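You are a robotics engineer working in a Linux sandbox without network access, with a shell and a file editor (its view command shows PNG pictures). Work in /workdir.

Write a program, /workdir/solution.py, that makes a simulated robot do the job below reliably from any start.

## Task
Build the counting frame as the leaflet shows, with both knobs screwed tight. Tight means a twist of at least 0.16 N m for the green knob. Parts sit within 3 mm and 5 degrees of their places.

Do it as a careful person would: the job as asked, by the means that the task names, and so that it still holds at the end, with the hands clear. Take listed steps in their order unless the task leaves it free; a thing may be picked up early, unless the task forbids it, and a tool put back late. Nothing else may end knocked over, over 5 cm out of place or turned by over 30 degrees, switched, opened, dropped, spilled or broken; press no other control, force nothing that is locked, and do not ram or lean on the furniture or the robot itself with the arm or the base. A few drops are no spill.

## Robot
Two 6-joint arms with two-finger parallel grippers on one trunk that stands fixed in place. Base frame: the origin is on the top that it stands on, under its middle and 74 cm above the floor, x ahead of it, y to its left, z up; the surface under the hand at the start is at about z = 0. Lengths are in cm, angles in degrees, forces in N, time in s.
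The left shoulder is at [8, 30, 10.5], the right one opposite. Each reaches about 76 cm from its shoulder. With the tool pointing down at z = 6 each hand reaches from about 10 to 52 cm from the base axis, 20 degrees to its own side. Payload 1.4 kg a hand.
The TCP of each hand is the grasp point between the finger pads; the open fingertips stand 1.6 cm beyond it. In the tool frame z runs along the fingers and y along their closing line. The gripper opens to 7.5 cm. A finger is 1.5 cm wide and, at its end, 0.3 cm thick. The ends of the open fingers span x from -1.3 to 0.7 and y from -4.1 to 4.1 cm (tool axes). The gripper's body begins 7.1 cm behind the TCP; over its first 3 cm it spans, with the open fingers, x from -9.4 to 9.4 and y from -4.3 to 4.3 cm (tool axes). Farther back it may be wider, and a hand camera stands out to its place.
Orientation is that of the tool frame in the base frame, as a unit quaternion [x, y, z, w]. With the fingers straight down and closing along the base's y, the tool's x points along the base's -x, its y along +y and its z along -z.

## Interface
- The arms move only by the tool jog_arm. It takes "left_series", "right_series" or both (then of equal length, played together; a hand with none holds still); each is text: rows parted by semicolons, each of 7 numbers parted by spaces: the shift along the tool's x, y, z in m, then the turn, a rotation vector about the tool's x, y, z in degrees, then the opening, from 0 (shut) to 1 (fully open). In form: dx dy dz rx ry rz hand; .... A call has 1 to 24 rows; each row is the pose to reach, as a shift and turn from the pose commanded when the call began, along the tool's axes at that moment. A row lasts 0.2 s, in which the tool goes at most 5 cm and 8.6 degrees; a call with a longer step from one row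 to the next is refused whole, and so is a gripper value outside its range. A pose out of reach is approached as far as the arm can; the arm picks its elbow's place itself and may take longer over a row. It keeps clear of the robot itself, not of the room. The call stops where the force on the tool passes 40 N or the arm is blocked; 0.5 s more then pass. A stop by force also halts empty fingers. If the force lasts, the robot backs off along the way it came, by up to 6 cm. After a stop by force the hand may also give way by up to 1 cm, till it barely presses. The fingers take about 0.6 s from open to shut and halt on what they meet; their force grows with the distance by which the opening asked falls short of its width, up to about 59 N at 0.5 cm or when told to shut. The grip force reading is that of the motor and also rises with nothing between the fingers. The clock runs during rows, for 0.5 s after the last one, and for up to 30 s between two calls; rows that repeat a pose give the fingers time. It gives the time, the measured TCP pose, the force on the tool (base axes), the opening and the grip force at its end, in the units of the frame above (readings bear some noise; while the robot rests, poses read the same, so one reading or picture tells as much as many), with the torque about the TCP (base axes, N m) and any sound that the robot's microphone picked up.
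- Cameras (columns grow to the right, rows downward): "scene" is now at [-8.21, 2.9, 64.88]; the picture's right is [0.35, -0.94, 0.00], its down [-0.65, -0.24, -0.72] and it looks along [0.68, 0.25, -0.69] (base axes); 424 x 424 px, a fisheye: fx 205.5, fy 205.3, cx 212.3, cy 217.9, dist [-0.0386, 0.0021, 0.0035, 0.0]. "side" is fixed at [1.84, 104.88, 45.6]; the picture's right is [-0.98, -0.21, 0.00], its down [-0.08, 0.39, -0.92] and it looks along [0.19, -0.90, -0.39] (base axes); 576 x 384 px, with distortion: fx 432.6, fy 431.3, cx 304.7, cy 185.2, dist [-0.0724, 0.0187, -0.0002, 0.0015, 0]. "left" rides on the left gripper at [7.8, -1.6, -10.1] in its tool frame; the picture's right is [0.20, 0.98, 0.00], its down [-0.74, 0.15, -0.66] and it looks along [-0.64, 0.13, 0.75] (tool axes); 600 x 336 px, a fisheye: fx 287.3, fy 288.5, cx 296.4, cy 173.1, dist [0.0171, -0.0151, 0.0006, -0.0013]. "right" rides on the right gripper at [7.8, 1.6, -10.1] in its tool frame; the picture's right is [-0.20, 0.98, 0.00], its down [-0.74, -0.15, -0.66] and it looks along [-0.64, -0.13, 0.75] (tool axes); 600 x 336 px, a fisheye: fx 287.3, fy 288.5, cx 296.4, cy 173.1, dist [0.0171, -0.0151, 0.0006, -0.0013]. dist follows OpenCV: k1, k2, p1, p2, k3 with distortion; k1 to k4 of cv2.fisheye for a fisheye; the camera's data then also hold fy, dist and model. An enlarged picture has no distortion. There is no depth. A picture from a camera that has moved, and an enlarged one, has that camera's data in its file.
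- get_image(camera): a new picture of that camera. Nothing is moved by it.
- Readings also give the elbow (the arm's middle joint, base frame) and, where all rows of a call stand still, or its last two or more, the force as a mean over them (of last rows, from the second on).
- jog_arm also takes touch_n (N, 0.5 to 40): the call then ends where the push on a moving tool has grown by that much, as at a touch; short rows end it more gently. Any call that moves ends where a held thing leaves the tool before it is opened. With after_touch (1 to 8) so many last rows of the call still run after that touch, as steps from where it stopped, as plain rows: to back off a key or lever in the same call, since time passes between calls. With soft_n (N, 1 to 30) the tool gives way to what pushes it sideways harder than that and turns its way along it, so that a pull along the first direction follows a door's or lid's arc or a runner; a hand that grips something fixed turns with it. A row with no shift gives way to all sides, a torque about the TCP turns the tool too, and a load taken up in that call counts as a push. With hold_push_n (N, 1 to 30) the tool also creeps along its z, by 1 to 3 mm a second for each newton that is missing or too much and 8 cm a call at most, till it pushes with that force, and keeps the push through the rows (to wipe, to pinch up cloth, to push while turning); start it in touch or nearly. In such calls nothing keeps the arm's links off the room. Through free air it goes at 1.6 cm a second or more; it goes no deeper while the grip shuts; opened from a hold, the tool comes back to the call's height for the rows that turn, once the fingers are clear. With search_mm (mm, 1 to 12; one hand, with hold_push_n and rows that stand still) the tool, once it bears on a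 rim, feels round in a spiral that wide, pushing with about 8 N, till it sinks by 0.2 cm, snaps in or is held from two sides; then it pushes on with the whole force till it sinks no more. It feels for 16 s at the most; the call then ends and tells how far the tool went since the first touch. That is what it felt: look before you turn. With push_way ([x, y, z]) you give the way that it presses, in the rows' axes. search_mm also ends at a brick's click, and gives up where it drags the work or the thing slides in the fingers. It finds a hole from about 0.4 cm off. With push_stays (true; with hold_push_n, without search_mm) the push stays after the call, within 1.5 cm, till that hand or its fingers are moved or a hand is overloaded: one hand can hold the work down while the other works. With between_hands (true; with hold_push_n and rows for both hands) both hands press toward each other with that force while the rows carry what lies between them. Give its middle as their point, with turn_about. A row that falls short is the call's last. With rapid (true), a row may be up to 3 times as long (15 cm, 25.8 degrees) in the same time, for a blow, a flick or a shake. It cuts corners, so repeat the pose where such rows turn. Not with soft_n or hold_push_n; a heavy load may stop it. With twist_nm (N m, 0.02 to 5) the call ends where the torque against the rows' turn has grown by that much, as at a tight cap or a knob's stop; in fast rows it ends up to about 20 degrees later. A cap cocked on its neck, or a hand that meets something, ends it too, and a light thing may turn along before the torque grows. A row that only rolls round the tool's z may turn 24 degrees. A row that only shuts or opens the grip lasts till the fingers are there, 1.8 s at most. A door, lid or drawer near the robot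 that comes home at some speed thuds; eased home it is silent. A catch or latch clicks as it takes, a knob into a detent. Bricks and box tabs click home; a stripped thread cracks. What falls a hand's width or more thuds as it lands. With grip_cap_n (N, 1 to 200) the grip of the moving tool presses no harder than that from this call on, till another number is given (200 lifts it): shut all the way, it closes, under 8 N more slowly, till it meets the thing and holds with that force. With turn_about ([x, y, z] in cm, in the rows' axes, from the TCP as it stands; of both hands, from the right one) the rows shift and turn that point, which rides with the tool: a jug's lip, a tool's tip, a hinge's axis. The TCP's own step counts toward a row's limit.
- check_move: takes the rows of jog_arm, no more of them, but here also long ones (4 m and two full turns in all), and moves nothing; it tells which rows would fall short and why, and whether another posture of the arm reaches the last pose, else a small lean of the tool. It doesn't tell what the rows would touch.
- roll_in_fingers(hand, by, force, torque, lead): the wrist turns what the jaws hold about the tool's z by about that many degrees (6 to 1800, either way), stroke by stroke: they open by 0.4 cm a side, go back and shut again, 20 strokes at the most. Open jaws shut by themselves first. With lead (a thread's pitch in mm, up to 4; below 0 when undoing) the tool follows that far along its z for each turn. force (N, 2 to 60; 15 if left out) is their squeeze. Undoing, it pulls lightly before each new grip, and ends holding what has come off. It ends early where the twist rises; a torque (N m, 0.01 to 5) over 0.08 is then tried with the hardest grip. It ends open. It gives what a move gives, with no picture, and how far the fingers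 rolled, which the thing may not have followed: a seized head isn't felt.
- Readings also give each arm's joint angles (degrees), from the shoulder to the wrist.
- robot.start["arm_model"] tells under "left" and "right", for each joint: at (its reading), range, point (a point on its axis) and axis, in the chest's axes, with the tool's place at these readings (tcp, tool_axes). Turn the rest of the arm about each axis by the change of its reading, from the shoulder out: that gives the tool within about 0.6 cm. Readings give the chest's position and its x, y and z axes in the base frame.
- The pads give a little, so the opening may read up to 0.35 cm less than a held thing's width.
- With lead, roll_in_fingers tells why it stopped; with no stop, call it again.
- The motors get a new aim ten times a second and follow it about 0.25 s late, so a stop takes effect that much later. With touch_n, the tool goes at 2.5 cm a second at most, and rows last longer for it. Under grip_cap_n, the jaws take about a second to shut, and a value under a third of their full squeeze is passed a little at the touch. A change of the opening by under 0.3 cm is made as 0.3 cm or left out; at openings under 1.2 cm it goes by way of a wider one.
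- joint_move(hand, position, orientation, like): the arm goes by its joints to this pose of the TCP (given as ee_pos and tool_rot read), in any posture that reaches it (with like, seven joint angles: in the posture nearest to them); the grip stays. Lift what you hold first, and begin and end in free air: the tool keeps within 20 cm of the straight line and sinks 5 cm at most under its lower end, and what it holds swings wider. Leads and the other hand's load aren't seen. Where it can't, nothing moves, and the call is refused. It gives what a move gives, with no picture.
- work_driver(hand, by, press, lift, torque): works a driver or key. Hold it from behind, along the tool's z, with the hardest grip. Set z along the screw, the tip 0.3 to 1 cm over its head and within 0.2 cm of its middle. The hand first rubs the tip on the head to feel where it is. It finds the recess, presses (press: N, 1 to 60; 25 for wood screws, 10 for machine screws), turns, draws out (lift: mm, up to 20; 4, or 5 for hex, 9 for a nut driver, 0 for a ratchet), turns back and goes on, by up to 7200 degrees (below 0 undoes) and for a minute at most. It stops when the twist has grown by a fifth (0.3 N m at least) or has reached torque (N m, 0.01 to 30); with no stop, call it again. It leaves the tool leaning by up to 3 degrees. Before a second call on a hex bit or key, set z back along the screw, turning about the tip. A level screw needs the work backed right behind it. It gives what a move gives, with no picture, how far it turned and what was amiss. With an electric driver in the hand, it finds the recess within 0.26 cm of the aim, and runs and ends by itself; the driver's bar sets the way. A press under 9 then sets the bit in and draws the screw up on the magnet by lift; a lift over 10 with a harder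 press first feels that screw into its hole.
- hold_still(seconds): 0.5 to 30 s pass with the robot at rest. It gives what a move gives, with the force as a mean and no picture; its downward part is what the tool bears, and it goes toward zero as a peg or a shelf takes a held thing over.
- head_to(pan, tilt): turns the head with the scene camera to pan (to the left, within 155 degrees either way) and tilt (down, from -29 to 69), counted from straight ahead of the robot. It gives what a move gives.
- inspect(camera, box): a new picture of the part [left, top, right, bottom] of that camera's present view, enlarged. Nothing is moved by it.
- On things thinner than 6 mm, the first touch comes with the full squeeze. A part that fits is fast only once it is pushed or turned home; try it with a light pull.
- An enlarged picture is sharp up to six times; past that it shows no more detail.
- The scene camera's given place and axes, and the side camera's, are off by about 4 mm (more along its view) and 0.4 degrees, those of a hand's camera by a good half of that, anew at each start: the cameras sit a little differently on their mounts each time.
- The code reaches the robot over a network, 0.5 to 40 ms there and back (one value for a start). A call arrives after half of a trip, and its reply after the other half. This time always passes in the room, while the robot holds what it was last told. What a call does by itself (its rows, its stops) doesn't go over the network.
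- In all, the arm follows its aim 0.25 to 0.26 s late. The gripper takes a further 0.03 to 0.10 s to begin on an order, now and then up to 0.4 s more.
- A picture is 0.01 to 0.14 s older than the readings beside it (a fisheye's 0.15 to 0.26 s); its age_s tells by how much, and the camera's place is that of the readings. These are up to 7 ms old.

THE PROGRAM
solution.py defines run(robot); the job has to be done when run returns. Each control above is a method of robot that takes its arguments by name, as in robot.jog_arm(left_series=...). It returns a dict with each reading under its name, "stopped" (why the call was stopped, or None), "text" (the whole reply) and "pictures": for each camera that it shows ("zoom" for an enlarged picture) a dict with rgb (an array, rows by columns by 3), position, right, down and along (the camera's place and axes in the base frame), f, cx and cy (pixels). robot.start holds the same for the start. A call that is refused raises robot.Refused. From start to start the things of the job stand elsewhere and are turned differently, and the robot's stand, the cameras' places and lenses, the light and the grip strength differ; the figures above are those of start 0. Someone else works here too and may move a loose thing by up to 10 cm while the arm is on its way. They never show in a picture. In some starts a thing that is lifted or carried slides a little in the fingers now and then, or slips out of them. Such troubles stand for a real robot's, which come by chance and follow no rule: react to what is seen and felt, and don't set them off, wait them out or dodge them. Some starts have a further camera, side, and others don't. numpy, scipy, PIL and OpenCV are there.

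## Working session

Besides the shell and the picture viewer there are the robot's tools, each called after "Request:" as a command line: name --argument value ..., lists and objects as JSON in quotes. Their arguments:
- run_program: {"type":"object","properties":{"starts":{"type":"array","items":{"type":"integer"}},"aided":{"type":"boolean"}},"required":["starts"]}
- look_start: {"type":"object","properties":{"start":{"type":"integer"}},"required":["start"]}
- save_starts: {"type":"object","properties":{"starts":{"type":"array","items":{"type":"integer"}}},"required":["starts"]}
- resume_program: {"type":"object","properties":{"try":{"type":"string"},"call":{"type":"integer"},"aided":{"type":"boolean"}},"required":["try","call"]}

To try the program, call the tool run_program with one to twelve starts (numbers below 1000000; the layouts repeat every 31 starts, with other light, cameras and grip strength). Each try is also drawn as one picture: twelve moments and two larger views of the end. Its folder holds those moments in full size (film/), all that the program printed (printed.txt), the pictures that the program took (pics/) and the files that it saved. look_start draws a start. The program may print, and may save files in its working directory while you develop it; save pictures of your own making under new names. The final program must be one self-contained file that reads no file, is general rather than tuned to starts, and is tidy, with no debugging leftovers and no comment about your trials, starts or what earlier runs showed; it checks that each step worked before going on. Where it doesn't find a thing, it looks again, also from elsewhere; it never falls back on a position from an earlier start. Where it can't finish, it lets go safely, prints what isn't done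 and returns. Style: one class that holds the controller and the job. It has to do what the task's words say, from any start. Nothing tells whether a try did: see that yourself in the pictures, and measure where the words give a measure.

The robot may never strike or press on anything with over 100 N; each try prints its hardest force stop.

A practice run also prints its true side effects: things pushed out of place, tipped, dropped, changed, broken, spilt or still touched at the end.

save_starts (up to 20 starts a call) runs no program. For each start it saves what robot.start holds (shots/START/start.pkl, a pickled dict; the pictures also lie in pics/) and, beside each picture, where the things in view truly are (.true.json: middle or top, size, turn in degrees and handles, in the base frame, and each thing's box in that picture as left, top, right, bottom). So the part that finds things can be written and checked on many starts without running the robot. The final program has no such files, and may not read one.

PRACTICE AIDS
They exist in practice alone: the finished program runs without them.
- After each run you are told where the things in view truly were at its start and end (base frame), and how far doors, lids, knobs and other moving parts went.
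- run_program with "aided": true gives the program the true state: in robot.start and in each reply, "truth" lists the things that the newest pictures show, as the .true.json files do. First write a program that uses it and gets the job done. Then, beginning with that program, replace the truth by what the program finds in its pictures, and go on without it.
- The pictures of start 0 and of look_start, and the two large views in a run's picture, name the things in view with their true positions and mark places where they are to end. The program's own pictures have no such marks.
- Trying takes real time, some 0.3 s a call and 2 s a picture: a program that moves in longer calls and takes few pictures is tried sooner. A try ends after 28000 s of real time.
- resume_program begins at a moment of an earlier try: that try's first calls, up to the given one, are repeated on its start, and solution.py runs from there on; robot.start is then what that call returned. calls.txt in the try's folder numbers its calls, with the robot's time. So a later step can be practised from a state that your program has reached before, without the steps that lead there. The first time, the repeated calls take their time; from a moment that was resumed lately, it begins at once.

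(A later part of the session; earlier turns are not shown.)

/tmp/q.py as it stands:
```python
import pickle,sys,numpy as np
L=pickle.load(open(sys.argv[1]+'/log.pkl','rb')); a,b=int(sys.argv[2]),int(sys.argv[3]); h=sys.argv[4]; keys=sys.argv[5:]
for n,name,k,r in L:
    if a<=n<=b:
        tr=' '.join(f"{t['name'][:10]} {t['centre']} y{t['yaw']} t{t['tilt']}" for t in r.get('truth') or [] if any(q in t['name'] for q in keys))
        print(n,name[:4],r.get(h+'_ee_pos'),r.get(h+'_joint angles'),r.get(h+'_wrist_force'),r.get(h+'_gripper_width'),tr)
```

```bash
cd /workdir; n=$(grep -n "== fit_rod('rod', 5.0" runs/048_start203/log.txt | head -1 | cut -d: -f1); sed -n "$((n)),\$p" runs/048_start203/log.txt | grep -v "^     [a-z]* [0-9]: true\|see scene\|^     rail" | cut -c1-210 | head -90
```

```text
== fit_rod('rod', 5.0, 0.7) real 417: call 150 t=258.4
APPROACH right rod 2 [ 36.74 -26.82  13.73] tilt 20
  [151] travel right [ 0.17 -0.06  0.04] rot [-0.1  0.1 -0.1] [  4.  -2.  94.  69.  85. -10.] 1.5
  [152] confirm right ('rod 2',) 0.68/61 | 0.69/61 [-0.15 -0.09 -0.  ] 
  [156] confirm scene ('rod 2',) 0.70/55 + 0.68/61 | 0.67/55 + 0.68/61 | 0.67/55 + 0.68/61 [-0.24 -0.01 -0.  ] 
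  [157] glide [0.19 0.05 0.02] rot [ 0.  -0.1  0.1] F [0.8, -2.0, 3.0]
  [158] confirm right ('rod 2',) 0.62/72 | 0.62/72 [ 0.  0. -0.] 
  [159] confirm scene ('rod 2',) 0.69/48 + 0.63/72 | 0.67/49 + 0.63/72 | 0.67/49 + 0.63/72 [-0.  0. -0.] 
  [160] glide [ 0.16  0.02 -0.09] rot [ 0.1 -0.1 -0.1] F [-1.2, -1.8, 0.8]
  [160] at rod 2: true [37.2, -26.8, 8.5] yaw -111.0 tilt 0 | est-true [-0.14  0.16 -0.04] lean 0.5
  [161] see right f287 rail:0.93/1 rod 2:0.61/83 [ 0. -0. -0.]
  [163] glide [ 0.09 -0.06  0.04] rot [-0.2  0.2 -0.1] F [4.9, -1.2, 3.5]
  [164] glide [-0.05 -0.02 -0.08] rot [ 0.   0.4 -0.1] F [-4.6, -1.5, -3.6]
  [166] confirm right ('rod 2',) 0.74/49 | 0.73/49 [0.21 0.02 0.02] 
  [167] confirm scene ('rod 2',) 0.65/52 + 0.74/49 | 0.65/52 + 0.74/49 | 0.64/52 + 0.75/49 [ 0.21 -0.01  0.04] 
  [167] taken: width 0.87 grip [ 3.97 -0.01 12.45] rod 2: true [37.1, -26.8, 11.6] yaw -112.0 tilt 0 | est-true [-0.08  0.12  0.05] lean 0.1
  [168] travel right [-0.02  0.1  -0.02] rot [-0.3  0.3 -0.1] [ 64. -25. 111.  74.  89.   3.] 3.2
  [169] confirm right ('rod 2', 'base') 0.36/48 0.66/257 | 0.31/50 0.66/257 | 0.36/48 0.66/257 [-0.06  0.04 -0.02] [-0.03  0.01 -0.  ] 
  [173] confirm scene ('rod 2', 'base') 0.26/41 0.69/369 + 0.36/48 0.66/256 | 0.25/43 0.69/369 + 0.35/49 0.66/257 | 0.63/34 0.66/331 + 0.42/40 0.66/261 | 0.25/41 0.69/369 + 0.36/48 0.66/256 | 0.25/41 0.69/369 +
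  [175] settle x1 0.09 -> 0.03
  [178] confirm right ['rod 2'] 0.30/39 + 0.23/124 + 0.02/45 [ 0.1   0.01 -0.02] 
  [178] confirm right ['rod 2'] 0.30/39 + 0.23/124 + 0.02/45 | 0.29/42 + 0.23/130 + 0.03/48 | 0.30/43 + 0.22/151 + 0.07/51 [ 0.1   0.01 -0.03] 
Setback: the rod 2 is not seen in the right hand.
  [180] travel right  [-65.   0.  61.  84.  89.  -1.] 7.1
SURVEY wanting []
     base: true [17.7, -16.1, 9.3] yaw 137.0 tilt 0 | est-true [-0.17  0.02 -0.  ] lean 0.0
== fit_rod('rod', 5.0, 0.7) real 507: call 191 t=307.4
Setback: the right hand cannot bring the rod 2 to its place.
SURVEY wanting []
     base: true [17.7, -16.1, 9.3] yaw 137.0 tilt 0 | est-true [-0.17  0.   -0.  ] lean 0.0
== fit_rod('rod', 5.0, 0.7) real 520: call 199 t=307.4
Setback: the right hand cannot bring the rod 2 to its place.
  [201] travel right [ 0.1   0.16 -0.17] rot [ 0.1  0.2 -0.1] [70. 13. 77. 83. 87. 11.] 6.3
  [202] confirm right ('rod 2',) 0.47/39 | 0.49/42 [ 0.22 -0.09 -0.02] 
  [206] confirm scene ('rod 2',) 0.01/45 + 0.46/39 | 0.83/55 + 0.32/48 | 0.83/55 + 0.51/50 [-1.8  -2.43  1.82] MOVED rod 2
  [207] glide [ 0.   -0.03  0.07] rot [-0.   0.4  0. ] F [2.9, 4.7, 3.9]
  [209] glide [ 0.14 -0.07 -0.08] rot [-0.5  0.1  0.1] F [1.6, -0.9, -3.0]
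  [210] see right f287 base:0.78/34 [-0.01  0.01  0.  ] rail:0.69/212 rod 2:0.08/66 [ 0.45 -0.1   0.  ]
  [213] travel right  [-140.   15.   61.   80.   89.   -0.] 4.1
  [224] shows scene rod 2 [ 0.03 28.  ]
  [226] travel left  [ 64. -19.  74.  77.  80.  73.] 4.5
  [227] see left f287 base:0.71/163 [ 0.01 -0.    0.  ] rail:0.66/134
  [228] see left f287 base:0.70/163 [ 0.  0. -0.] rail:0.67/134
  [230] travel left  [-140.   15.   62.   82.   88.   -1.] 2.9
  [232] travel right  [ 55. -22.  93.  69.  70.  51.] 2.9
  [233] see right f287 base:0.75/238 [-0.01  0.02  0.  ] rail:0.69/161
  [234] see right f287 rod 2:0.59/34 [ 0.87  1.18 -0.05]
  [234] see right f287 base:0.74/238 [-0.  0. -0.] rail:0.70/161 rod 2:0.57/37 [-0.97 -0.87  0.09]
  [236] travel right  [-140.   15.   62.   80.   89.   -0.] 3.4
SURVEY wanting []
     base: true [17.7, -16.1, 9.3] yaw 137.0 tilt 0 | est-true [-0.24  0.02 -0.  ] lean 0.0
== fit_rod('rod', 5.0, 0.7) real 604: call 236 t=399.7
APPROACH right rod 2 [16.52  0.56 13.74] tilt 16
  [239] travel right [-0.09  0.06 -0.08] rot [0.  0.2 0.1] [66.  7. 84. 75. 80. -7.] 5.9
  [240] confirm right ('rod 2',) 0.06/62 | 0.36/56 [ 0.01 -0.15  0.03] MOVED rod 2
  [244] confirm scene ('rod 2',) 0.07/59 + 0.00/61 | 0.07/63 + 0.00/61 | 0.08/66 + 0.00/62 [-0.45  0.52  0.03] 
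Setback: the rod 2 is not where it was.
  [245] glide [ 0.03 -0.08 -0.08] rot [-0.3  0.2  0.1] F [-3.3, -4.5, -4.6]
  [247] travel right  [-140.   15.   62.   79.   89.   -0.] 3.3
  [258] shows scene rod 2 [ 0.04 28.  ]
  [261] travel left  [ 59. -21.  83.  68. 112. -93.] 4.3
  [262] see left f287 base:0.65/49 [-0.   -0.01 -0.  ] rail:0.93/88
  [263] see left f287 base:0.66/48 [ 0. -0. -0.] rail:0.93/88
  [265] travel left  [-140.   15.   62.   83.   88.   -0.] 3.3
  [268] travel right  [ 67. -10.  84.  73.  91.  84.] 3.8
  [269] see right f287 base:0.74/232 [ 0.01 -0.01  0.  ] rail:0.67/160 rod 1:0.22/22
  [270] see right f287 base:0.73/232 [ 0. -0.  0.] rail:0.66/160 rod 1:0.21/22 rod 3:0.25/31
  [272] travel right  [-140.   15.   61.   80.   89.   -1.] 3.0
  [274] travel left  [ 51. -10.  81.  75.  97.  85.] 3.3
  [275] see left f287 rail:0.87/76
  [276] see left f287 rod 2:0.56/25 [-0.26 -0.48 -0.01]
  [276] see left f287 rail:0.76/76 rod 2:0.57/26 [-0.19 -0.2   0.01]
  [278] travel left  [-140.   15.   61.   83.   88.   -1.] 2.9
SURVEY wanting []
     base: true [17.7, -16.1, 9.3] yaw 137.0 tilt 0 | est-true [-0.27 -0.02 -0.  ] lean 0.0
== fit_rod('rod', 5.0, 0.7) real 669: call 278 t=504.1
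APPROACH left rod 2 [21.15  6.76 12.16] tilt 27
  [280] travel left [-0.13 -0.2   0.04] rot [-0.3 -0.1 -1.5] [ 50. -17. 112.  60.  80.  -9.] 3.4
  [281] confirm left ('rod 2',) 0.03/74 | 0.02/73 [ 0.09  0.05 -0.03] 
  [282] confirm scene ('rod 2',) 0.10/51 + 0.05/76 | 0.15/63 + 0.04/64 | 0.16/62 + 0.03/56 [-0.41  0.4  -0.01] 
Setback: the rod 2 is not where it was.
  [283] glide [-0.06  0.15 -0.13] rot [0.3 0.3 0.2] F [-0.8, -0.9, -4.6]
  [285] travel left  [-140.   15.   62.   82.   89.   -0.] 2.8
  [293] shows scene rod 2 [ 0.05 28.  ]
  [295] travel left  [ 54. -25.  89.  74.  76.  51.] 3.8
  [296] see left f287 base:0.69/57 [ 0.01 -0.01 -0.  ] rail:0.65/144
  [297] see left f287 base:0.56/56 [ 0. -0. -0.] rail:0.64/144
  [299] travel left  [-140.   15.   61.   83.   88.   -1.] 3.0
  [301] travel right  [ 45. -24.  89.  74.  96. -74.] 3.6
  [302] see right f287 base:0.80/172 [0. 0. 0.] rail:0.79/112 rod 1:0.24/21
```

```bash
cd /workdir && ls && wc -l src/*.py && python3 /tmp/q.py runs/048_start203 165 212 right rod | cut -c1-330
```

```text
__pycache__
ana.py
build.sh
core.py
core_b.py
core_c.py
core_d.py
core_e.py
core_f.py
core_g.py
core_old.py
dev.py
ed.py
fallback_031.py
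fallback_044.py
final.sh
harness.py
kin.py
kin0
layouts.py
mont.py
pics
runs
shots
solution.py
src
start0
stub_dev.py
stub_force.py
sw.sh
t1.py
t10.py
t11.py
t12.py
t13.py
t14.py
t15.py
t16.py
t17.py
t18.py
t19.py
t2.py
t20.py
t21.py
t22_knob.py
t23.py
t24.py
t25.py
t26.py
t27.py
t28.py
t3.py
t30.py
t31.py
t32.py
t33.py
t34.py
t35.py
t36.py
t37.py
t38.py
t39.py
t4.py
t40.py
t41.py
t42.py
t43.py
t44.py
t45.py
t46.py
t47.py
t48.py
t49.py
t5.py
t50.py
t51.py
t52.py
t53.py
t54.py
t55.py
t56.py
t57.py
t58.py
t59.py
t6.py
t60.py
t61.py
t62.py
t63.py
t64.py
t65.py
t66.py
t67.py
t68.py
t69.py
t7.py
t70.py
t71.py
t72.py
t73.py
t74.py
t75.py
t8.py
t9.py
vis0.py
   264 src/a_head.py
   231 src/b_state.py
   156 src/c_motion.py
   350 src/d_vision.py
   141 src/e_plan.py
   318 src/f_handle.py
   218 src/g_survey.py
   357 src/h_job.py
  2035 total
165 get_ None None None None wooden rod [21.3, -19.5, 8.7] y-65.0 t0 wooden rod [37.1, -26.8, 11.6] y-112.0 t0 wooden rod [17.7, -16.1, 8.7] y-50.0 t0
166 get_ None None None None wooden rod [21.3, -19.5, 8.7] y-65.0 t0 wooden rod [37.1, -26.8, 11.6] y-112.0 t0 wooden rod [17.7, -16.1, 8.7] y-50.0 t0
167 insp None None None None wooden rod [21.3, -19.5, 8.7] y-65.0 t0 wooden rod [37.1, -26.8, 11.6] y-112.0 t0 wooden rod [17.7, -16.1, 8.7] y-50.0 t0
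168 jog_ [13.69, -12.74, 17.78] [64.1, -24.7, 0.0, 111.4, 74.0, 88.6, 2.8] [3.6, 2.0, 2.7] 0.87 wooden rod [21.3, -19.5, 8.7] y-65.0 t0 wooden rod [14.0, -12.6, 12.6] y-65.0 t1 wooden rod [17.7, -16.1, 8.7] y-50.0 t0
169 get_ None None None None wooden rod [21.3, -19.5, 8.7] y-65.0 t0 wooden rod [14.0, -12.6, 12.6] y-65.0 t1 wooden rod [17.7, -16.1, 8.7] y-50.0 t0
170 head [13.66, -12.77, 17.74] [64.1, -24.7, 0.0, 111.5, 74.0, 88.6, 2.9] [3.7, 1.3, 3.1] 0.87 wooden rod [21.3, -19.5, 8.7] y-65.0 t0 wooden rod [13.9, -12.7, 12.5] y-65.0 t1 wooden rod [17.7, -16.1, 8.7] y-50.0 t0
171 hold [13.66, -12.78, 17.74] [64.1, -24.7, 0.0, 111.5, 74.0, 88.6, 2.9] [3.2, 2.1, 2.2] 0.87 wooden rod [21.3, -19.5, 8.7] y-65.0 t0 wooden rod [13.9, -12.7, 12.5] y-65.0 t1 wooden rod [17.7, -16.1, 8.7] y-50.0 t0
172 get_ None None None None wooden rod [21.3, -19.5, 8.7] y-65.0 t0 wooden rod [13.9, -12.7, 12.5] y-65.0 t1 wooden rod [17.7, -16.1, 8.7] y-50.0 t0
173 insp None None None None wooden rod [21.3, -19.5, 8.7] y-65.0 t0 wooden rod [13.9, -12.7, 12.5] y-65.0 t1 wooden rod [17.7, -16.1, 8.7] y-50.0 t0
174 jog_ [13.3, -13.41, 18.81] [62.0, -17.8, 0.0, 104.1, 83.1, 85.6, 0.8] [-4.1, -2.2, -4.8] 0.87 wooden rod [21.3, -19.5, 8.7] y-65.0 t0 wooden rod [13.0, -13.9, 13.7] y-64.0 t9 wooden rod [17.7, -16.1, 8.7] y-50.0 t0
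175 jog_ [13.33, -13.38, 18.78] [62.1, -17.8, 0.0, 104.1, 83.0, 85.8, 0.9] [-1.0, -0.3, -0.5] 0.87 wooden rod [21.3, -19.5, 8.7] y-65.0 t0 wooden rod [13.1, -13.9, 13.6] y-64.0 t9 wooden rod [17.7, -16.1, 8.7] y-50.0 t0
176 get_ None None None None wooden rod [21.3, -19.5, 8.7] y-65.0 t0 wooden rod [13.1, -13.9, 13.6] y-64.0 t9 wooden rod [17.7, -16.1, 8.7] y-50.0 t0
177 insp None None None None wooden rod [21.3, -19.5, 8.7] y-65.0 t0 wooden rod [13.1, -13.9, 13.6] y-64.0 t9 wooden rod [17.7, -16.1, 8.7] y-50.0 t0
178 insp None None None None wooden rod [21.3, -19.5, 8.7] y-65.0 t0 wooden rod [13.1, -13.9, 13.6] y-64.0 t9 wooden rod [17.7, -16.1, 8.7] y-50.0 t0
179 jog_ [30.27, -44.1, 29.14] [-31.2, -4.5, 0.0, 70.8, 83.9, 88.3, -0.2] [-2.0, 2.5, -5.9] 0.87 wooden rod [21.3, -19.5, 8.7] y-65.0 t0 wooden rod [31.1, -44.5, 24.2] y-156.0 t10 wooden rod [17.7, -16.1, 8.7] y-50.0 t0
180 jog_ [19.1, -57.84, 31.68] [-65.2, 0.0, 0.0, 61.3, 83.8, 89.1, -0.6] [-0.3, 4.5, -6.4] 0.87 wooden rod [21.3, -19.5, 8.7] y-65.0 t0 wooden rod [19.6, -59.1, 26.6] y170.0 t15 wooden rod [17.7, -16.1, 8.7] y-50.0 t0
181 head [19.09, -57.85, 31.7] [-65.2, 0.0, 0.0, 61.3, 83.8, 89.1, -0.6] [-0.5, 4.4, -6.5] 0.87 wooden rod [21.3, -19.5, 8.7] y-65.0 t0 wooden rod [19.6, -59.1, 26.7] y170.0 t15 wooden rod [17.7, -16.1, 8.7] y-50.0 t0
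182 hold [19.09, -57.85, 31.7] [-65.2, 0.0, 0.0, 61.3, 83.8, 89.1, -0.6] [-0.8, 3.6, -5.0] 0.87 wooden rod [21.3, -19.5, 8.7] y-65.0 t0 wooden rod [19.6, -59.1, 26.7] y170.0 t15 wooden rod [17.7, -16.1, 8.7] y-50.0 t0
183 get_ None None None None wooden rod [21.3, -19.5, 8.7] y-65.0 t0 wooden rod [19.6, -59.1, 26.7] y170.0 t15 wooden rod [17.7, -16.1, 8.7] y-50.0 t0
184 get_ None None None None wooden rod [21.3, -19.5, 8.7] y-65.0 t0 wooden rod [19.6, -59.1, 26.7] y170.0 t15 wooden rod [17.7, -16.1, 8.7] y-50.0 t0
185 insp None None None None wooden rod [21.3, -19.5, 8.7] y-65.0 t0 wooden rod [19.6, -59.1, 26.7] y170.0 t15 wooden rod [17.7, -16.1, 8.7] y-50.0 t0
186 insp None None None None wooden rod [21.3, -19.5, 8.7] y-65.0 t0 wooden rod [19.6, -59.1, 26.7] y170.0 t15 wooden rod [17.7, -16.1, 8.7] y-50.0 t0
187 insp None None None None wooden rod [21.3, -19.5, 8.7] y-65.0 t0 wooden rod [19.6, -59.1, 26.7] y170.0 t15 wooden rod [17.7, -16.1, 8.7] y-50.0 t0
188 insp None None None None wooden rod [21.3, -19.5, 8.7] y-65.0 t0 wooden rod [19.6, -59.1, 26.7] y170.0 t15 wooden rod [17.7, -16.1, 8.7] y-50.0 t0
189 insp None None None None wooden rod [21.3, -19.5, 8.7] y-65.0 t0 wooden rod [19.6, -59.1, 26.7] y170.0 t15 wooden rod [17.7, -16.1, 8.7] y-50.0 t0
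190 insp None None None None wooden rod [21.3, -19.5, 8.7] y-65.0 t0 wooden rod [19.6, -59.1, 26.7] y170.0 t15 wooden rod [17.7, -16.1, 8.7] y-50.0 t0
191 insp None None None None wooden rod [21.3, -19.5, 8.7] y-65.0 t0 wooden rod [19.6, -59.1, 26.7] y170.0 t15 wooden rod [17.7, -16.1, 8.7] y-50.0 t0
192 get_ None None None None wooden rod [21.3, -19.5, 8.7] y-65.0 t0 wooden rod [19.6, -59.2, 26.7] y170.0 t15 wooden rod [17.7, -16.1, 8.7] y-50.0 t0
193 insp None None None None wooden rod [21.3, -19.5, 8.7] y-65.0 t0 wooden rod [19.6, -59.2, 26.7] y170.0 t15 wooden rod [17.7, -16.1, 8.7] y-50.0 t0
194 insp None None None None wooden rod [21.3, -19.5, 8.7] y-65.0 t0 wooden rod [19.6, -59.2, 26.7] y170.0 t15 wooden rod [17.7, -16.1, 8.7] y-50.0 t0
195 insp None None None None wooden rod [21.3, -19.5, 8.7] y-65.0 t0 wooden rod [19.6, -59.2, 26.7] y170.0 t15 wooden rod [17.7, -16.1, 8.7] y-50.0 t0
196 insp None None None None wooden rod [21.3, -19.5, 8.7] y-65.0 t0 wooden rod [19.6, -59.2, 26.7] y170.0 t15 wooden rod [17.7, -16.1, 8.7] y-50.0 t0
197 insp None None None None wooden rod [21.3, -19.5, 8.7] y-65.0 t0 wooden rod [19.6, -59.2, 26.7] y170.0 t15 wooden rod [17.7, -16.1, 8.7] y-50.0 t0
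198 insp None None None None wooden rod [21.3, -19.5, 8.7] y-65.0 t0 wooden rod [19.6, -59.2, 26.7] y170.0 t15 wooden rod [17.7, -16.1, 8.7] y-50.0 t0
199 insp None None None None wooden rod [21.3, -19.5, 8.7] y-65.0 t0 wooden rod [19.6, -59.2, 26.7] y170.0 t15 wooden rod [17.7, -16.1, 8.7] y-50.0 t0
200 jog_ [35.3, -17.9, 22.89] [20.2, 7.9, 0.0, 71.4, 83.1, 87.4, 6.8] [1.0, -0.8, 3.5] 0.87 wooden rod [21.3, -19.5, 8.7] y-65.0 t0 wooden rod [35.3, -17.8, 17.9] y-112.0 t4 wooden rod [17.7, -16.1, 8.7] y-50.0 t0
201 jog_ [14.87, -0.21, 17.94] [70.1, 12.7, 0.0, 77.3, 82.7, 86.7, 10.9] [0.0, -1.0, 1.6] 0.87 wooden rod [21.3, -19.5, 8.7] y-65.0 t0 wooden rod [14.6, -0.9, 12.8] y-66.0 t13 wooden rod [17.7, -16.1, 8.7] y-50.0 t0
202 get_ None None None None wooden rod [21.3, -19.5, 8.7] y-65.0 t0 wooden rod [14.6, -0.9, 12.8] y-66.0 t13 wooden rod [17.7, -16.1, 8.7] y-50.0 t0
203 head [14.85, -0.21, 17.93] [70.1, 12.7, 0.0, 77.4, 82.7, 86.7, 10.9] [2.1, -1.4, 2.0] 0.87 wooden rod [21.3, -19.5, 8.7] y-65.0 t0 wooden rod [14.5, -0.9, 12.7] y-66.0 t13 wooden rod [17.7, -16.1, 8.7] y-50.0 t0
204 hold [14.84, -0.21, 17.92] [70.1, 12.7, 0.0, 77.4, 82.7, 86.7, 10.9] [0.7, -0.3, 1.3] 0.87 wooden rod [21.3, -19.5, 8.7] y-65.0 t0 wooden rod [14.5, -0.9, 12.7] y-66.0 t13 wooden rod [17.7, -16.1, 8.7] y-50.0 t0
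205 get_ None None None None wooden rod [21.3, -19.5, 8.7] y-65.0 t0 wooden rod [14.5, -0.9, 12.7] y-66.0 t13 wooden rod [17.7, -16.1, 8.7] y-50.0 t0
206 insp None None None None wooden rod [21.3, -19.5, 8.7] y-65.0 t0 wooden rod [14.5, -0.9, 12.7] y-66.0 t13 wooden rod [17.7, -16.1, 8.7] y-50.0 t0
207 jog_ [14.76, -0.24, 13.32] [72.6, 0.2, 0.0, 102.3, 58.7, 91.4, 12.7] [2.9, 4.7, 3.9] 0.87 wooden rod [21.3, -19.5, 8.7] y-65.0 t0 wooden rod [15.0, -0.2, 8.0] y-66.0 t1 wooden rod [17.7, -16.1, 8.7] y-50.0 t0
208 jog_ [14.78, -0.25, 13.29] [72.5, 0.3, 0.0, 102.3, 58.7, 91.4, 12.7] [-0.4, -0.6, 0.2] 2.96 wooden rod [21.3, -19.5, 8.7] y-65.0 t0 wooden rod [15.9, 0.3, 8.0] y-66.0 t8 wooden rod [17.7, -16.1, 8.7] y-50.0 t0
209 jog_ [14.49, -1.17, 16.05] [72.6, -0.9, 0.0, 97.1, 65.6, 91.5, 12.7] [1.6, -0.9, -3.0] 2.96 wooden rod [21.3, -19.5, 8.7] y-65.0 t0 wooden rod [21.6, 5.8, 0.5] y-48.0 t90 wooden rod [17.7, -16.1, 8.7] y-50.0 t0
210 get_ None None None None wooden rod [21.3, -19.5, 8.7] y-65.0 t0 wooden rod [21.6, 5.8, 0.5] y-48.0 t90 wooden rod [17.7, -16.1, 8.7] y-50.0 t0
211 jog_ [33.15, -49.53, 21.61] [-36.4, 7.4, 0.0, 75.6, 76.2, 90.3, 5.9] [-4.3, 3.5, -5.4] 2.96 wooden rod [21.3, -19.5, 8.7] y-65.0 t0 wooden rod [21.6, 5.8, 0.5] y-48.0 t90 wooden rod [17.7, -16.1, 8.7] y-50.0 t0
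212 jog_ [-21.95, -53.92, 23.89] [-140.0, 14.9, 0.0, 61.3, 80.0, 88.7, -0.3] [6.5, 3.6, -6.9] 2.96 wooden rod [21.3, -19.5, 8.7] y-65.0 t0 wooden rod [21.6, 5.8, 0.5] y-48.0 t90 wooden rod [17.7, -16.1, 8.7] y-50.0 t0
```

```bash
cd /workdir && grep -n "" runs/048_start203/log.txt | sed -n 1,400p | cut -c1-220 | grep -n -i -E "rod|setback|slid" | sed -n 1,120p
```

```text
45:45:  [25] see scene f588 base:0.77/284 [-0.03  0.02  0.  ] rod 1:0.10/25
46:46:  [25] shows scene rod 1 [ 0.1 25. ]
78:78:     rod 1: true [35.6, -30.9, 8.5] yaw -111.0 tilt 0 | est-true [ 0.2   0.46 -0.01] lean 0.8
79:79:     rod 2: true [38.9, -22.5, 8.5] yaw -111.0 tilt 0 | est-true [ 0.49  0.36 -0.  ] lean 2.1
80:80:     rod 3: true [37.3, -26.7, 8.5] yaw -111.0 tilt 0 | est-true [ 0.29  0.4  -0.01] lean 0.4
105:105:  [61] see scene f710 base:0.81/331 [ 0.   -0.01  0.  ] rod 1:0.14/36
106:106:  [61] shows scene rod 1 [ 0.14 36.  ]
132:132:     rod 1: true [38.9, -22.5, 8.5] yaw -111.0 tilt 0 | est-true [ 0.17  0.55 -0.01] lean 1.4
133:133:     rod 2: true [37.3, -26.7, 8.5] yaw -111.0 tilt 0 | est-true [ 0.2   0.45 -0.03] lean 0.9
134:134:     rod 3: true [35.6, -30.9, 8.5] yaw -111.0 tilt 0 | est-true [ 0.39  0.24 -0.04] lean 0.8
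146:146:== fit_rod('rod', -5.0, 0.7) real 236: call 61 t=135.3
147:147:APPROACH right rod 1 [ 38.45 -21.95  15.19] tilt 26
149:149:  [64] confirm right ('rod 1',) 0.58/57 | 0.58/57 [-0.14 -0.26 -0.01] 
150:150:  [68] confirm scene ('rod 1',) 0.59/13 + 0.57/57 | 0.53/13 + 0.57/57 | 0.53/13 + 0.57/57 [-0.43 -0.43 -0.01] 
152:152:  [70] confirm right ('rod 1',) 0.59/68 | 0.57/68 [-0.   -0.01 -0.  ] 
153:153:  [71] confirm scene ('rod 1',) 0.64/10 + 0.59/68 | 0.68/10 + 0.59/68 | 0.68/10 + 0.59/68 [ 0.   -0.04 -0.  ] 
155:155:  [72] at rod 1: true [38.9, -22.5, 8.5] yaw -111.0 tilt 0 | est-true [-0.12  0.25 -0.02] lean 0.9
156:156:  [73] see right f287 rod 1:0.61/77 [ 0.    0.01 -0.  ]
159:159:  [78] confirm right ('rod 1',) 0.59/51 | 0.59/51 [0.04 0.04 0.06] 
160:160:  [79] confirm scene ('rod 1',) 0.66/16 + 0.58/51 | 0.67/16 + 0.58/51 | 0.67/16 + 0.57/51 [ 0.18 -0.14  0.02] 
161:161:  [79] taken: width 0.88 grip [ 5.9  -0.04 13.62] rod 1: true [38.8, -22.5, 11.8] yaw -111.0 tilt 0 | est-true [-0.1   0.28 -0.02] lean 0.5
163:163:  [81] confirm right ('rod 1', 'base') 0.49/52 0.67/145 | 0.52/50 0.67/145 | 0.49/52 0.67/145 [ 0.03 -0.09  0.02] [0.02 0.05 0.  ] 
164:164:  [82] confirm scene ('rod 1', 'base') 0.38/53 0.85/232 + 0.49/52 0.67/145 | 0.38/53 0.85/231 + 0.51/51 0.67/144 | 0.33/50 0.76/211 + 0.38/48 0.66/147 | 0.38/53 0.85/232 + 0.49/52 0.67/145 | 0.38/53 0.85/232 + 0.49/5
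166:166:  [91] confirm right ['rod 1'] 0.47/52 + 0.35/187 + 0.31/54 [-0.16  0.06 -0.05] 
168:168:  [95] confirm right ['rod 1'] 0.48/52 + 0.42/189 + 0.35/54 [ 0.    0.01 -0.01] 
169:169:  [95] poised rod 1: true [21.2, -19.6, 11.9] yaw -65.0 tilt 4 | est-true [-0.09  0.17  0.01] lean 3.7 | base  est-true [-0.14  0.14 -0.  ] lean 0.0
170:170:  [96] nod short -0.07 F [-2.7, 0.7, -1.0] rod 1: true [21.6, -19.3, 9.9] yaw -65.0 tilt 3 | est-true [-0.1   0.1  -0.06] lean 2.8
172:172:  [100] confirm right ['rod 1'] 0.36/50 + 0.35/163 + 0.26/40 [-0.03 -0.03 -0.05] 
174:174:  [103] see right f287 base:0.70/192 [0.01 0.02 0.  ] rail:0.59/151 rod 1:0.48/60 [ 0.    0.02 -0.  ]
175:175:  [103] shows right rod 1 [ 0.48 60.  ]
176:176:  done rod 1: true [21.3, -19.5, 8.7] yaw -65.0 tilt 0 | est-true [-0.12  0.13 -0.  ] lean 0.2
177:177:== fit_rod('rod', 0.0, 0.7) real 329: call 103 t=198.6
178:178:APPROACH right rod 3 [ 35.15 -30.7   13.71] tilt 20
180:180:  [105] confirm right ('rod 3',) 0.63/57 | 0.62/58 [-0.07 -0.02 -0.  ] 
181:181:  [109] confirm scene ('rod 3',) 0.70/51 + 0.61/58 | 0.69/51 + 0.62/58 | 0.69/51 + 0.62/58 [-0.12 -0.01 -0.  ] 
183:183:  [111] confirm right ('rod 3',) 0.60/70 | 0.60/70 [-0.06  0.04 -0.  ] 
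184:184:  [112] confirm scene ('rod 3',) 0.86/47 + 0.60/70 | 0.86/47 + 0.60/70 | 0.86/47 + 0.60/70 [-0.07  0.04 -0.  ] 
186:186:  [113] at rod 3: true [35.6, -30.9, 8.5] yaw -111.0 tilt 0 | est-true [-0.04  0.08 -0.05] lean 0.1
187:187:  [114] see right f287 rod 3:0.67/79 [-0.07  0.04  0.  ]
190:190:  [119] confirm right ('rod 3',) 0.61/50 | 0.62/50 [ 0.13 -0.12  0.04] 
191:191:  [120] confirm scene ('rod 3',) 0.71/31 + 0.60/50 | 0.73/30 + 0.61/50 | 0.72/29 + 0.62/50 [ 0.1  -0.13  0.02] 
192:192:  [120] taken: width 0.87 grip [ 4.13  0.07 12.63] rod 3: true [35.4, -31.0, 11.6] yaw -111.0 tilt 0 | est-true [-0.04  0.11  0.04] lean 0.4
194:194:  [122] confirm right ('rod 3', 'base') 0.40/50 0.67/250 | 0.44/50 0.67/250 | 0.40/50 0.67/250 [ 0.15 -0.09  0.04] [-0.03  0.02 -0.  ] 
195:195:  [126] confirm scene ('rod 3', 'base') 0.25/47 0.78/297 + 0.40/50 0.67/250 | 0.25/48 0.78/297 + 0.43/51 0.66/251 | 0.50/48 0.74/253 + 0.40/38 0.67/253 | 0.25/47 0.78/297 + 0.40/50 0.67/250 | 0.25/47 0.78/297 + 0.39/
197:197:  [133] confirm right ['rod 3'] 0.37/50 + 0.52/171 + 0.23/44 [-0.04  0.05 -0.05] 
199:199:  [138] confirm right ['rod 3'] 0.39/50 + 0.54/170 + 0.26/44 [-0.03  0.01  0.  ] 
201:201:  [142] confirm right ['rod 3'] 0.37/49 + 0.55/170 + 0.26/44 [0.02 0.01 0.02] 
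202:202:  [142] poised rod 3: true [17.6, -16.2, 11.9] yaw -50.0 tilt 4 | est-true [-0.16  0.11 -0.02] lean 3.8 | base  est-true [-0.15  0.08 -0.  ] lean 0.0
203:203:  [143] nod short -0.06 F [-1.3, -0.2, -1.4] rod 3: true [17.9, -15.8, 9.9] yaw -50.0 tilt 3 | est-true [-0.1  0.1 -0.1] lean 2.9
205:205:  [147] confirm right ['rod 3'] 0.43/40 + 0.54/126 + 0.27/30 [ 0.01 -0.04 -0.02] 
207:207:  [150] see right f287 base:0.67/294 [ 0.01  0.02 -0.  ] rail:0.60/139 rod 3:0.47/63 [ 0.    0.02 -0.  ]
208:208:  [150] shows right rod 3 [ 0.47 63.  ]
209:209:  done rod 3: true [17.7, -16.1, 8.7] yaw -50.0 tilt 0 | est-true [-0.17  0.1  -0.  ] lean 0.2
210:210:== fit_rod('rod', 5.0, 0.7) real 417: call 150 t=258.4
211:211:APPROACH right rod 2 [ 36.74 -26.82  13.73] tilt 20
213:213:  [152] confirm right ('rod 2',) 0.68/61 | 0.69/61 [-0.15 -0.09 -0.  ] 
214:214:  [156] confirm scene ('rod 2',) 0.70/55 + 0.68/61 | 0.67/55 + 0.68/61 | 0.67/55 + 0.68/61 [-0.24 -0.01 -0.  ] 
216:216:  [158] confirm right ('rod 2',) 0.62/72 | 0.62/72 [ 0.  0. -0.] 
217:217:  [159] confirm scene ('rod 2',) 0.69/48 + 0.63/72 | 0.67/49 + 0.63/72 | 0.67/49 + 0.63/72 [-0.  0. -0.] 
219:219:  [160] at rod 2: true [37.2, -26.8, 8.5] yaw -111.0 tilt 0 | est-true [-0.14  0.16 -0.04] lean 0.5
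220:220:  [161] see right f287 rail:0.93/1 rod 2:0.61/83 [ 0. -0. -0.]
223:223:  [166] confirm right ('rod 2',) 0.74/49 | 0.73/49 [0.21 0.02 0.02] 
224:224:  [167] confirm scene ('rod 2',) 0.65/52 + 0.74/49 | 0.65/52 + 0.74/49 | 0.64/52 + 0.75/49 [ 0.21 -0.01  0.04] 
225:225:  [167] taken: width 0.87 grip [ 3.97 -0.01 12.45] rod 2: true [37.1, -26.8, 11.6] yaw -112.0 tilt 0 | est-true [-0.08  0.12  0.05] lean 0.1
227:227:  [169] confirm right ('rod 2', 'base') 0.36/48 0.66/257 | 0.31/50 0.66/257 | 0.36/48 0.66/257 [-0.06  0.04 -0.02] [-0.03  0.01 -0.  ] 
228:228:  [173] confirm scene ('rod 2', 'base') 0.26/41 0.69/369 + 0.36/48 0.66/256 | 0.25/43 0.69/369 + 0.35/49 0.66/257 | 0.63/34 0.66/331 + 0.42/40 0.66/261 | 0.25/41 0.69/369 + 0.36/48 0.66/256 | 0.25/41 0.69/369 + 0.37/
230:230:  [178] confirm right ['rod 2'] 0.30/39 + 0.23/124 + 0.02/45 [ 0.1   0.01 -0.02] 
231:231:  [178] confirm right ['rod 2'] 0.30/39 + 0.23/124 + 0.02/45 | 0.29/42 + 0.23/130 + 0.03/48 | 0.30/43 + 0.22/151 + 0.07/51 [ 0.1   0.01 -0.03] 
232:232:Setback: the rod 2 is not seen in the right hand.
245:245:     rod 1: true [21.3, -19.5, 8.7] yaw -65.0 tilt 0 | est-true [-0.13  0.   -0.02] lean 0.1
246:246:     rod 2: true [19.6, -59.1, 26.7] yaw 170.0 tilt 15 | est-true [ 0.27 -2.17 -1.03] lean 27.7
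247:247:     rod 3: true [17.7, -16.1, 8.7] yaw -50.0 tilt 0 | est-true [-0.19  0.02 -0.01] lean 0.1
259:259:== fit_rod('rod', 5.0, 0.7) real 507: call 191 t=307.4
260:260:Setback: the right hand cannot bring the rod 2 to its place.
272:272:     rod 1: true [21.3, -19.5, 8.7] yaw -65.0 tilt 0 | est-true [-0.14 -0.01 -0.02] lean 0.1
273:273:     rod 2: true [19.6, -59.2, 26.7] yaw 170.0 tilt 15 | est-true [ 0.26 -2.08 -1.03] lean 27.7
274:274:     rod 3: true [17.7, -16.1, 8.7] yaw -50.0 tilt 0 | est-true [-0.19  0.01 -0.01] lean 0.1
286:286:== fit_rod('rod', 5.0, 0.7) real 520: call 199 t=307.4
287:287:Setback: the right hand cannot bring the rod 2 to its place.
289:289:  [202] confirm right ('rod 2',) 0.47/39 | 0.49/42 [ 0.22 -0.09 -0.02] 
290:290:  [206] confirm scene ('rod 2',) 0.01/45 + 0.46/39 | 0.83/55 + 0.32/48 | 0.83/55 + 0.51/50 [-1.8  -2.43  1.82] MOVED rod 2
293:293:  [210] see right f287 base:0.78/34 [-0.01  0.01  0.  ] rail:0.69/212 rod 2:0.08/66 [ 0.45 -0.1   0.  ]
296:296:  [224] see scene f708 base:0.80/317 [-0.   -0.01 -0.  ] rod 2:0.03/28 [ 0.  0. -0.]
297:297:  [224] shows scene rod 2 [ 0.03 28.  ]
323:323:  [234] see right f287 rod 2:0.59/34 [ 0.87  1.18 -0.05]
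324:324:  [234] see right f287 base:0.74/238 [-0.  0. -0.] rail:0.70/161 rod 2:0.57/37 [-0.97 -0.87  0.09]
328:328:     rod 1: true [21.3, -19.5, 8.7] yaw -65.0 tilt 0 | est-true [-0.2   0.   -0.02] lean 0.1
329:329:     rod 3: true [17.7, -16.1, 8.7] yaw -50.0 tilt 0 | est-true [-0.25  0.02 -0.01] lean 0.1
342:342:     rod 2: true [21.6, 5.8, 0.5] yaw -48.0 tilt 90 | est-true [-5.56 -5.03  7.98] lean 7.5
343:343:== fit_rod('rod', 5.0, 0.7) real 604: call 236 t=399.7
344:344:APPROACH right rod 2 [16.52  0.56 13.74] tilt 16
346:346:  [240] confirm right ('rod 2',) 0.06/62 | 0.36/56 [ 0.01 -0.15  0.03] MOVED rod 2
347:347:  [244] confirm scene ('rod 2',) 0.07/59 + 0.00/61 | 0.07/63 + 0.00/61 | 0.08/66 + 0.00/62 [-0.45  0.52  0.03] 
348:348:Setback: the rod 2 is not where it was.
352:352:  [258] see scene f717 base:0.80/318 [ 0. -0.  0.] rod 2:0.04/28 [ 0. -0.  0.]
353:353:  [258] shows scene rod 2 [ 0.04 28.  ]
378:378:  [269] see right f287 base:0.74/232 [ 0.01 -0.01  0.  ] rail:0.67/160 rod 1:0.22/22
379:379:  [270] see right f287 base:0.73/232 [ 0. -0.  0.] rail:0.66/160 rod 1:0.21/22 rod 3:0.25/31
383:383:  [276] see left f287 rod 2:0.56/25 [-0.26 -0.48 -0.01]
384:384:  [276] see left f287 rail:0.76/76 rod 2:0.57/26 [-0.19 -0.2   0.01]
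388:388:     rod 1: true [21.3, -19.5, 8.7] yaw -65.0 tilt 0 | est-true [-0.23 -0.04 -0.01] lean 0.1
389:389:     rod 3: true [17.7, -16.1, 8.7] yaw -50.0 tilt 0 | est-true [-0.29 -0.02  0.  ] lean 0.1
```

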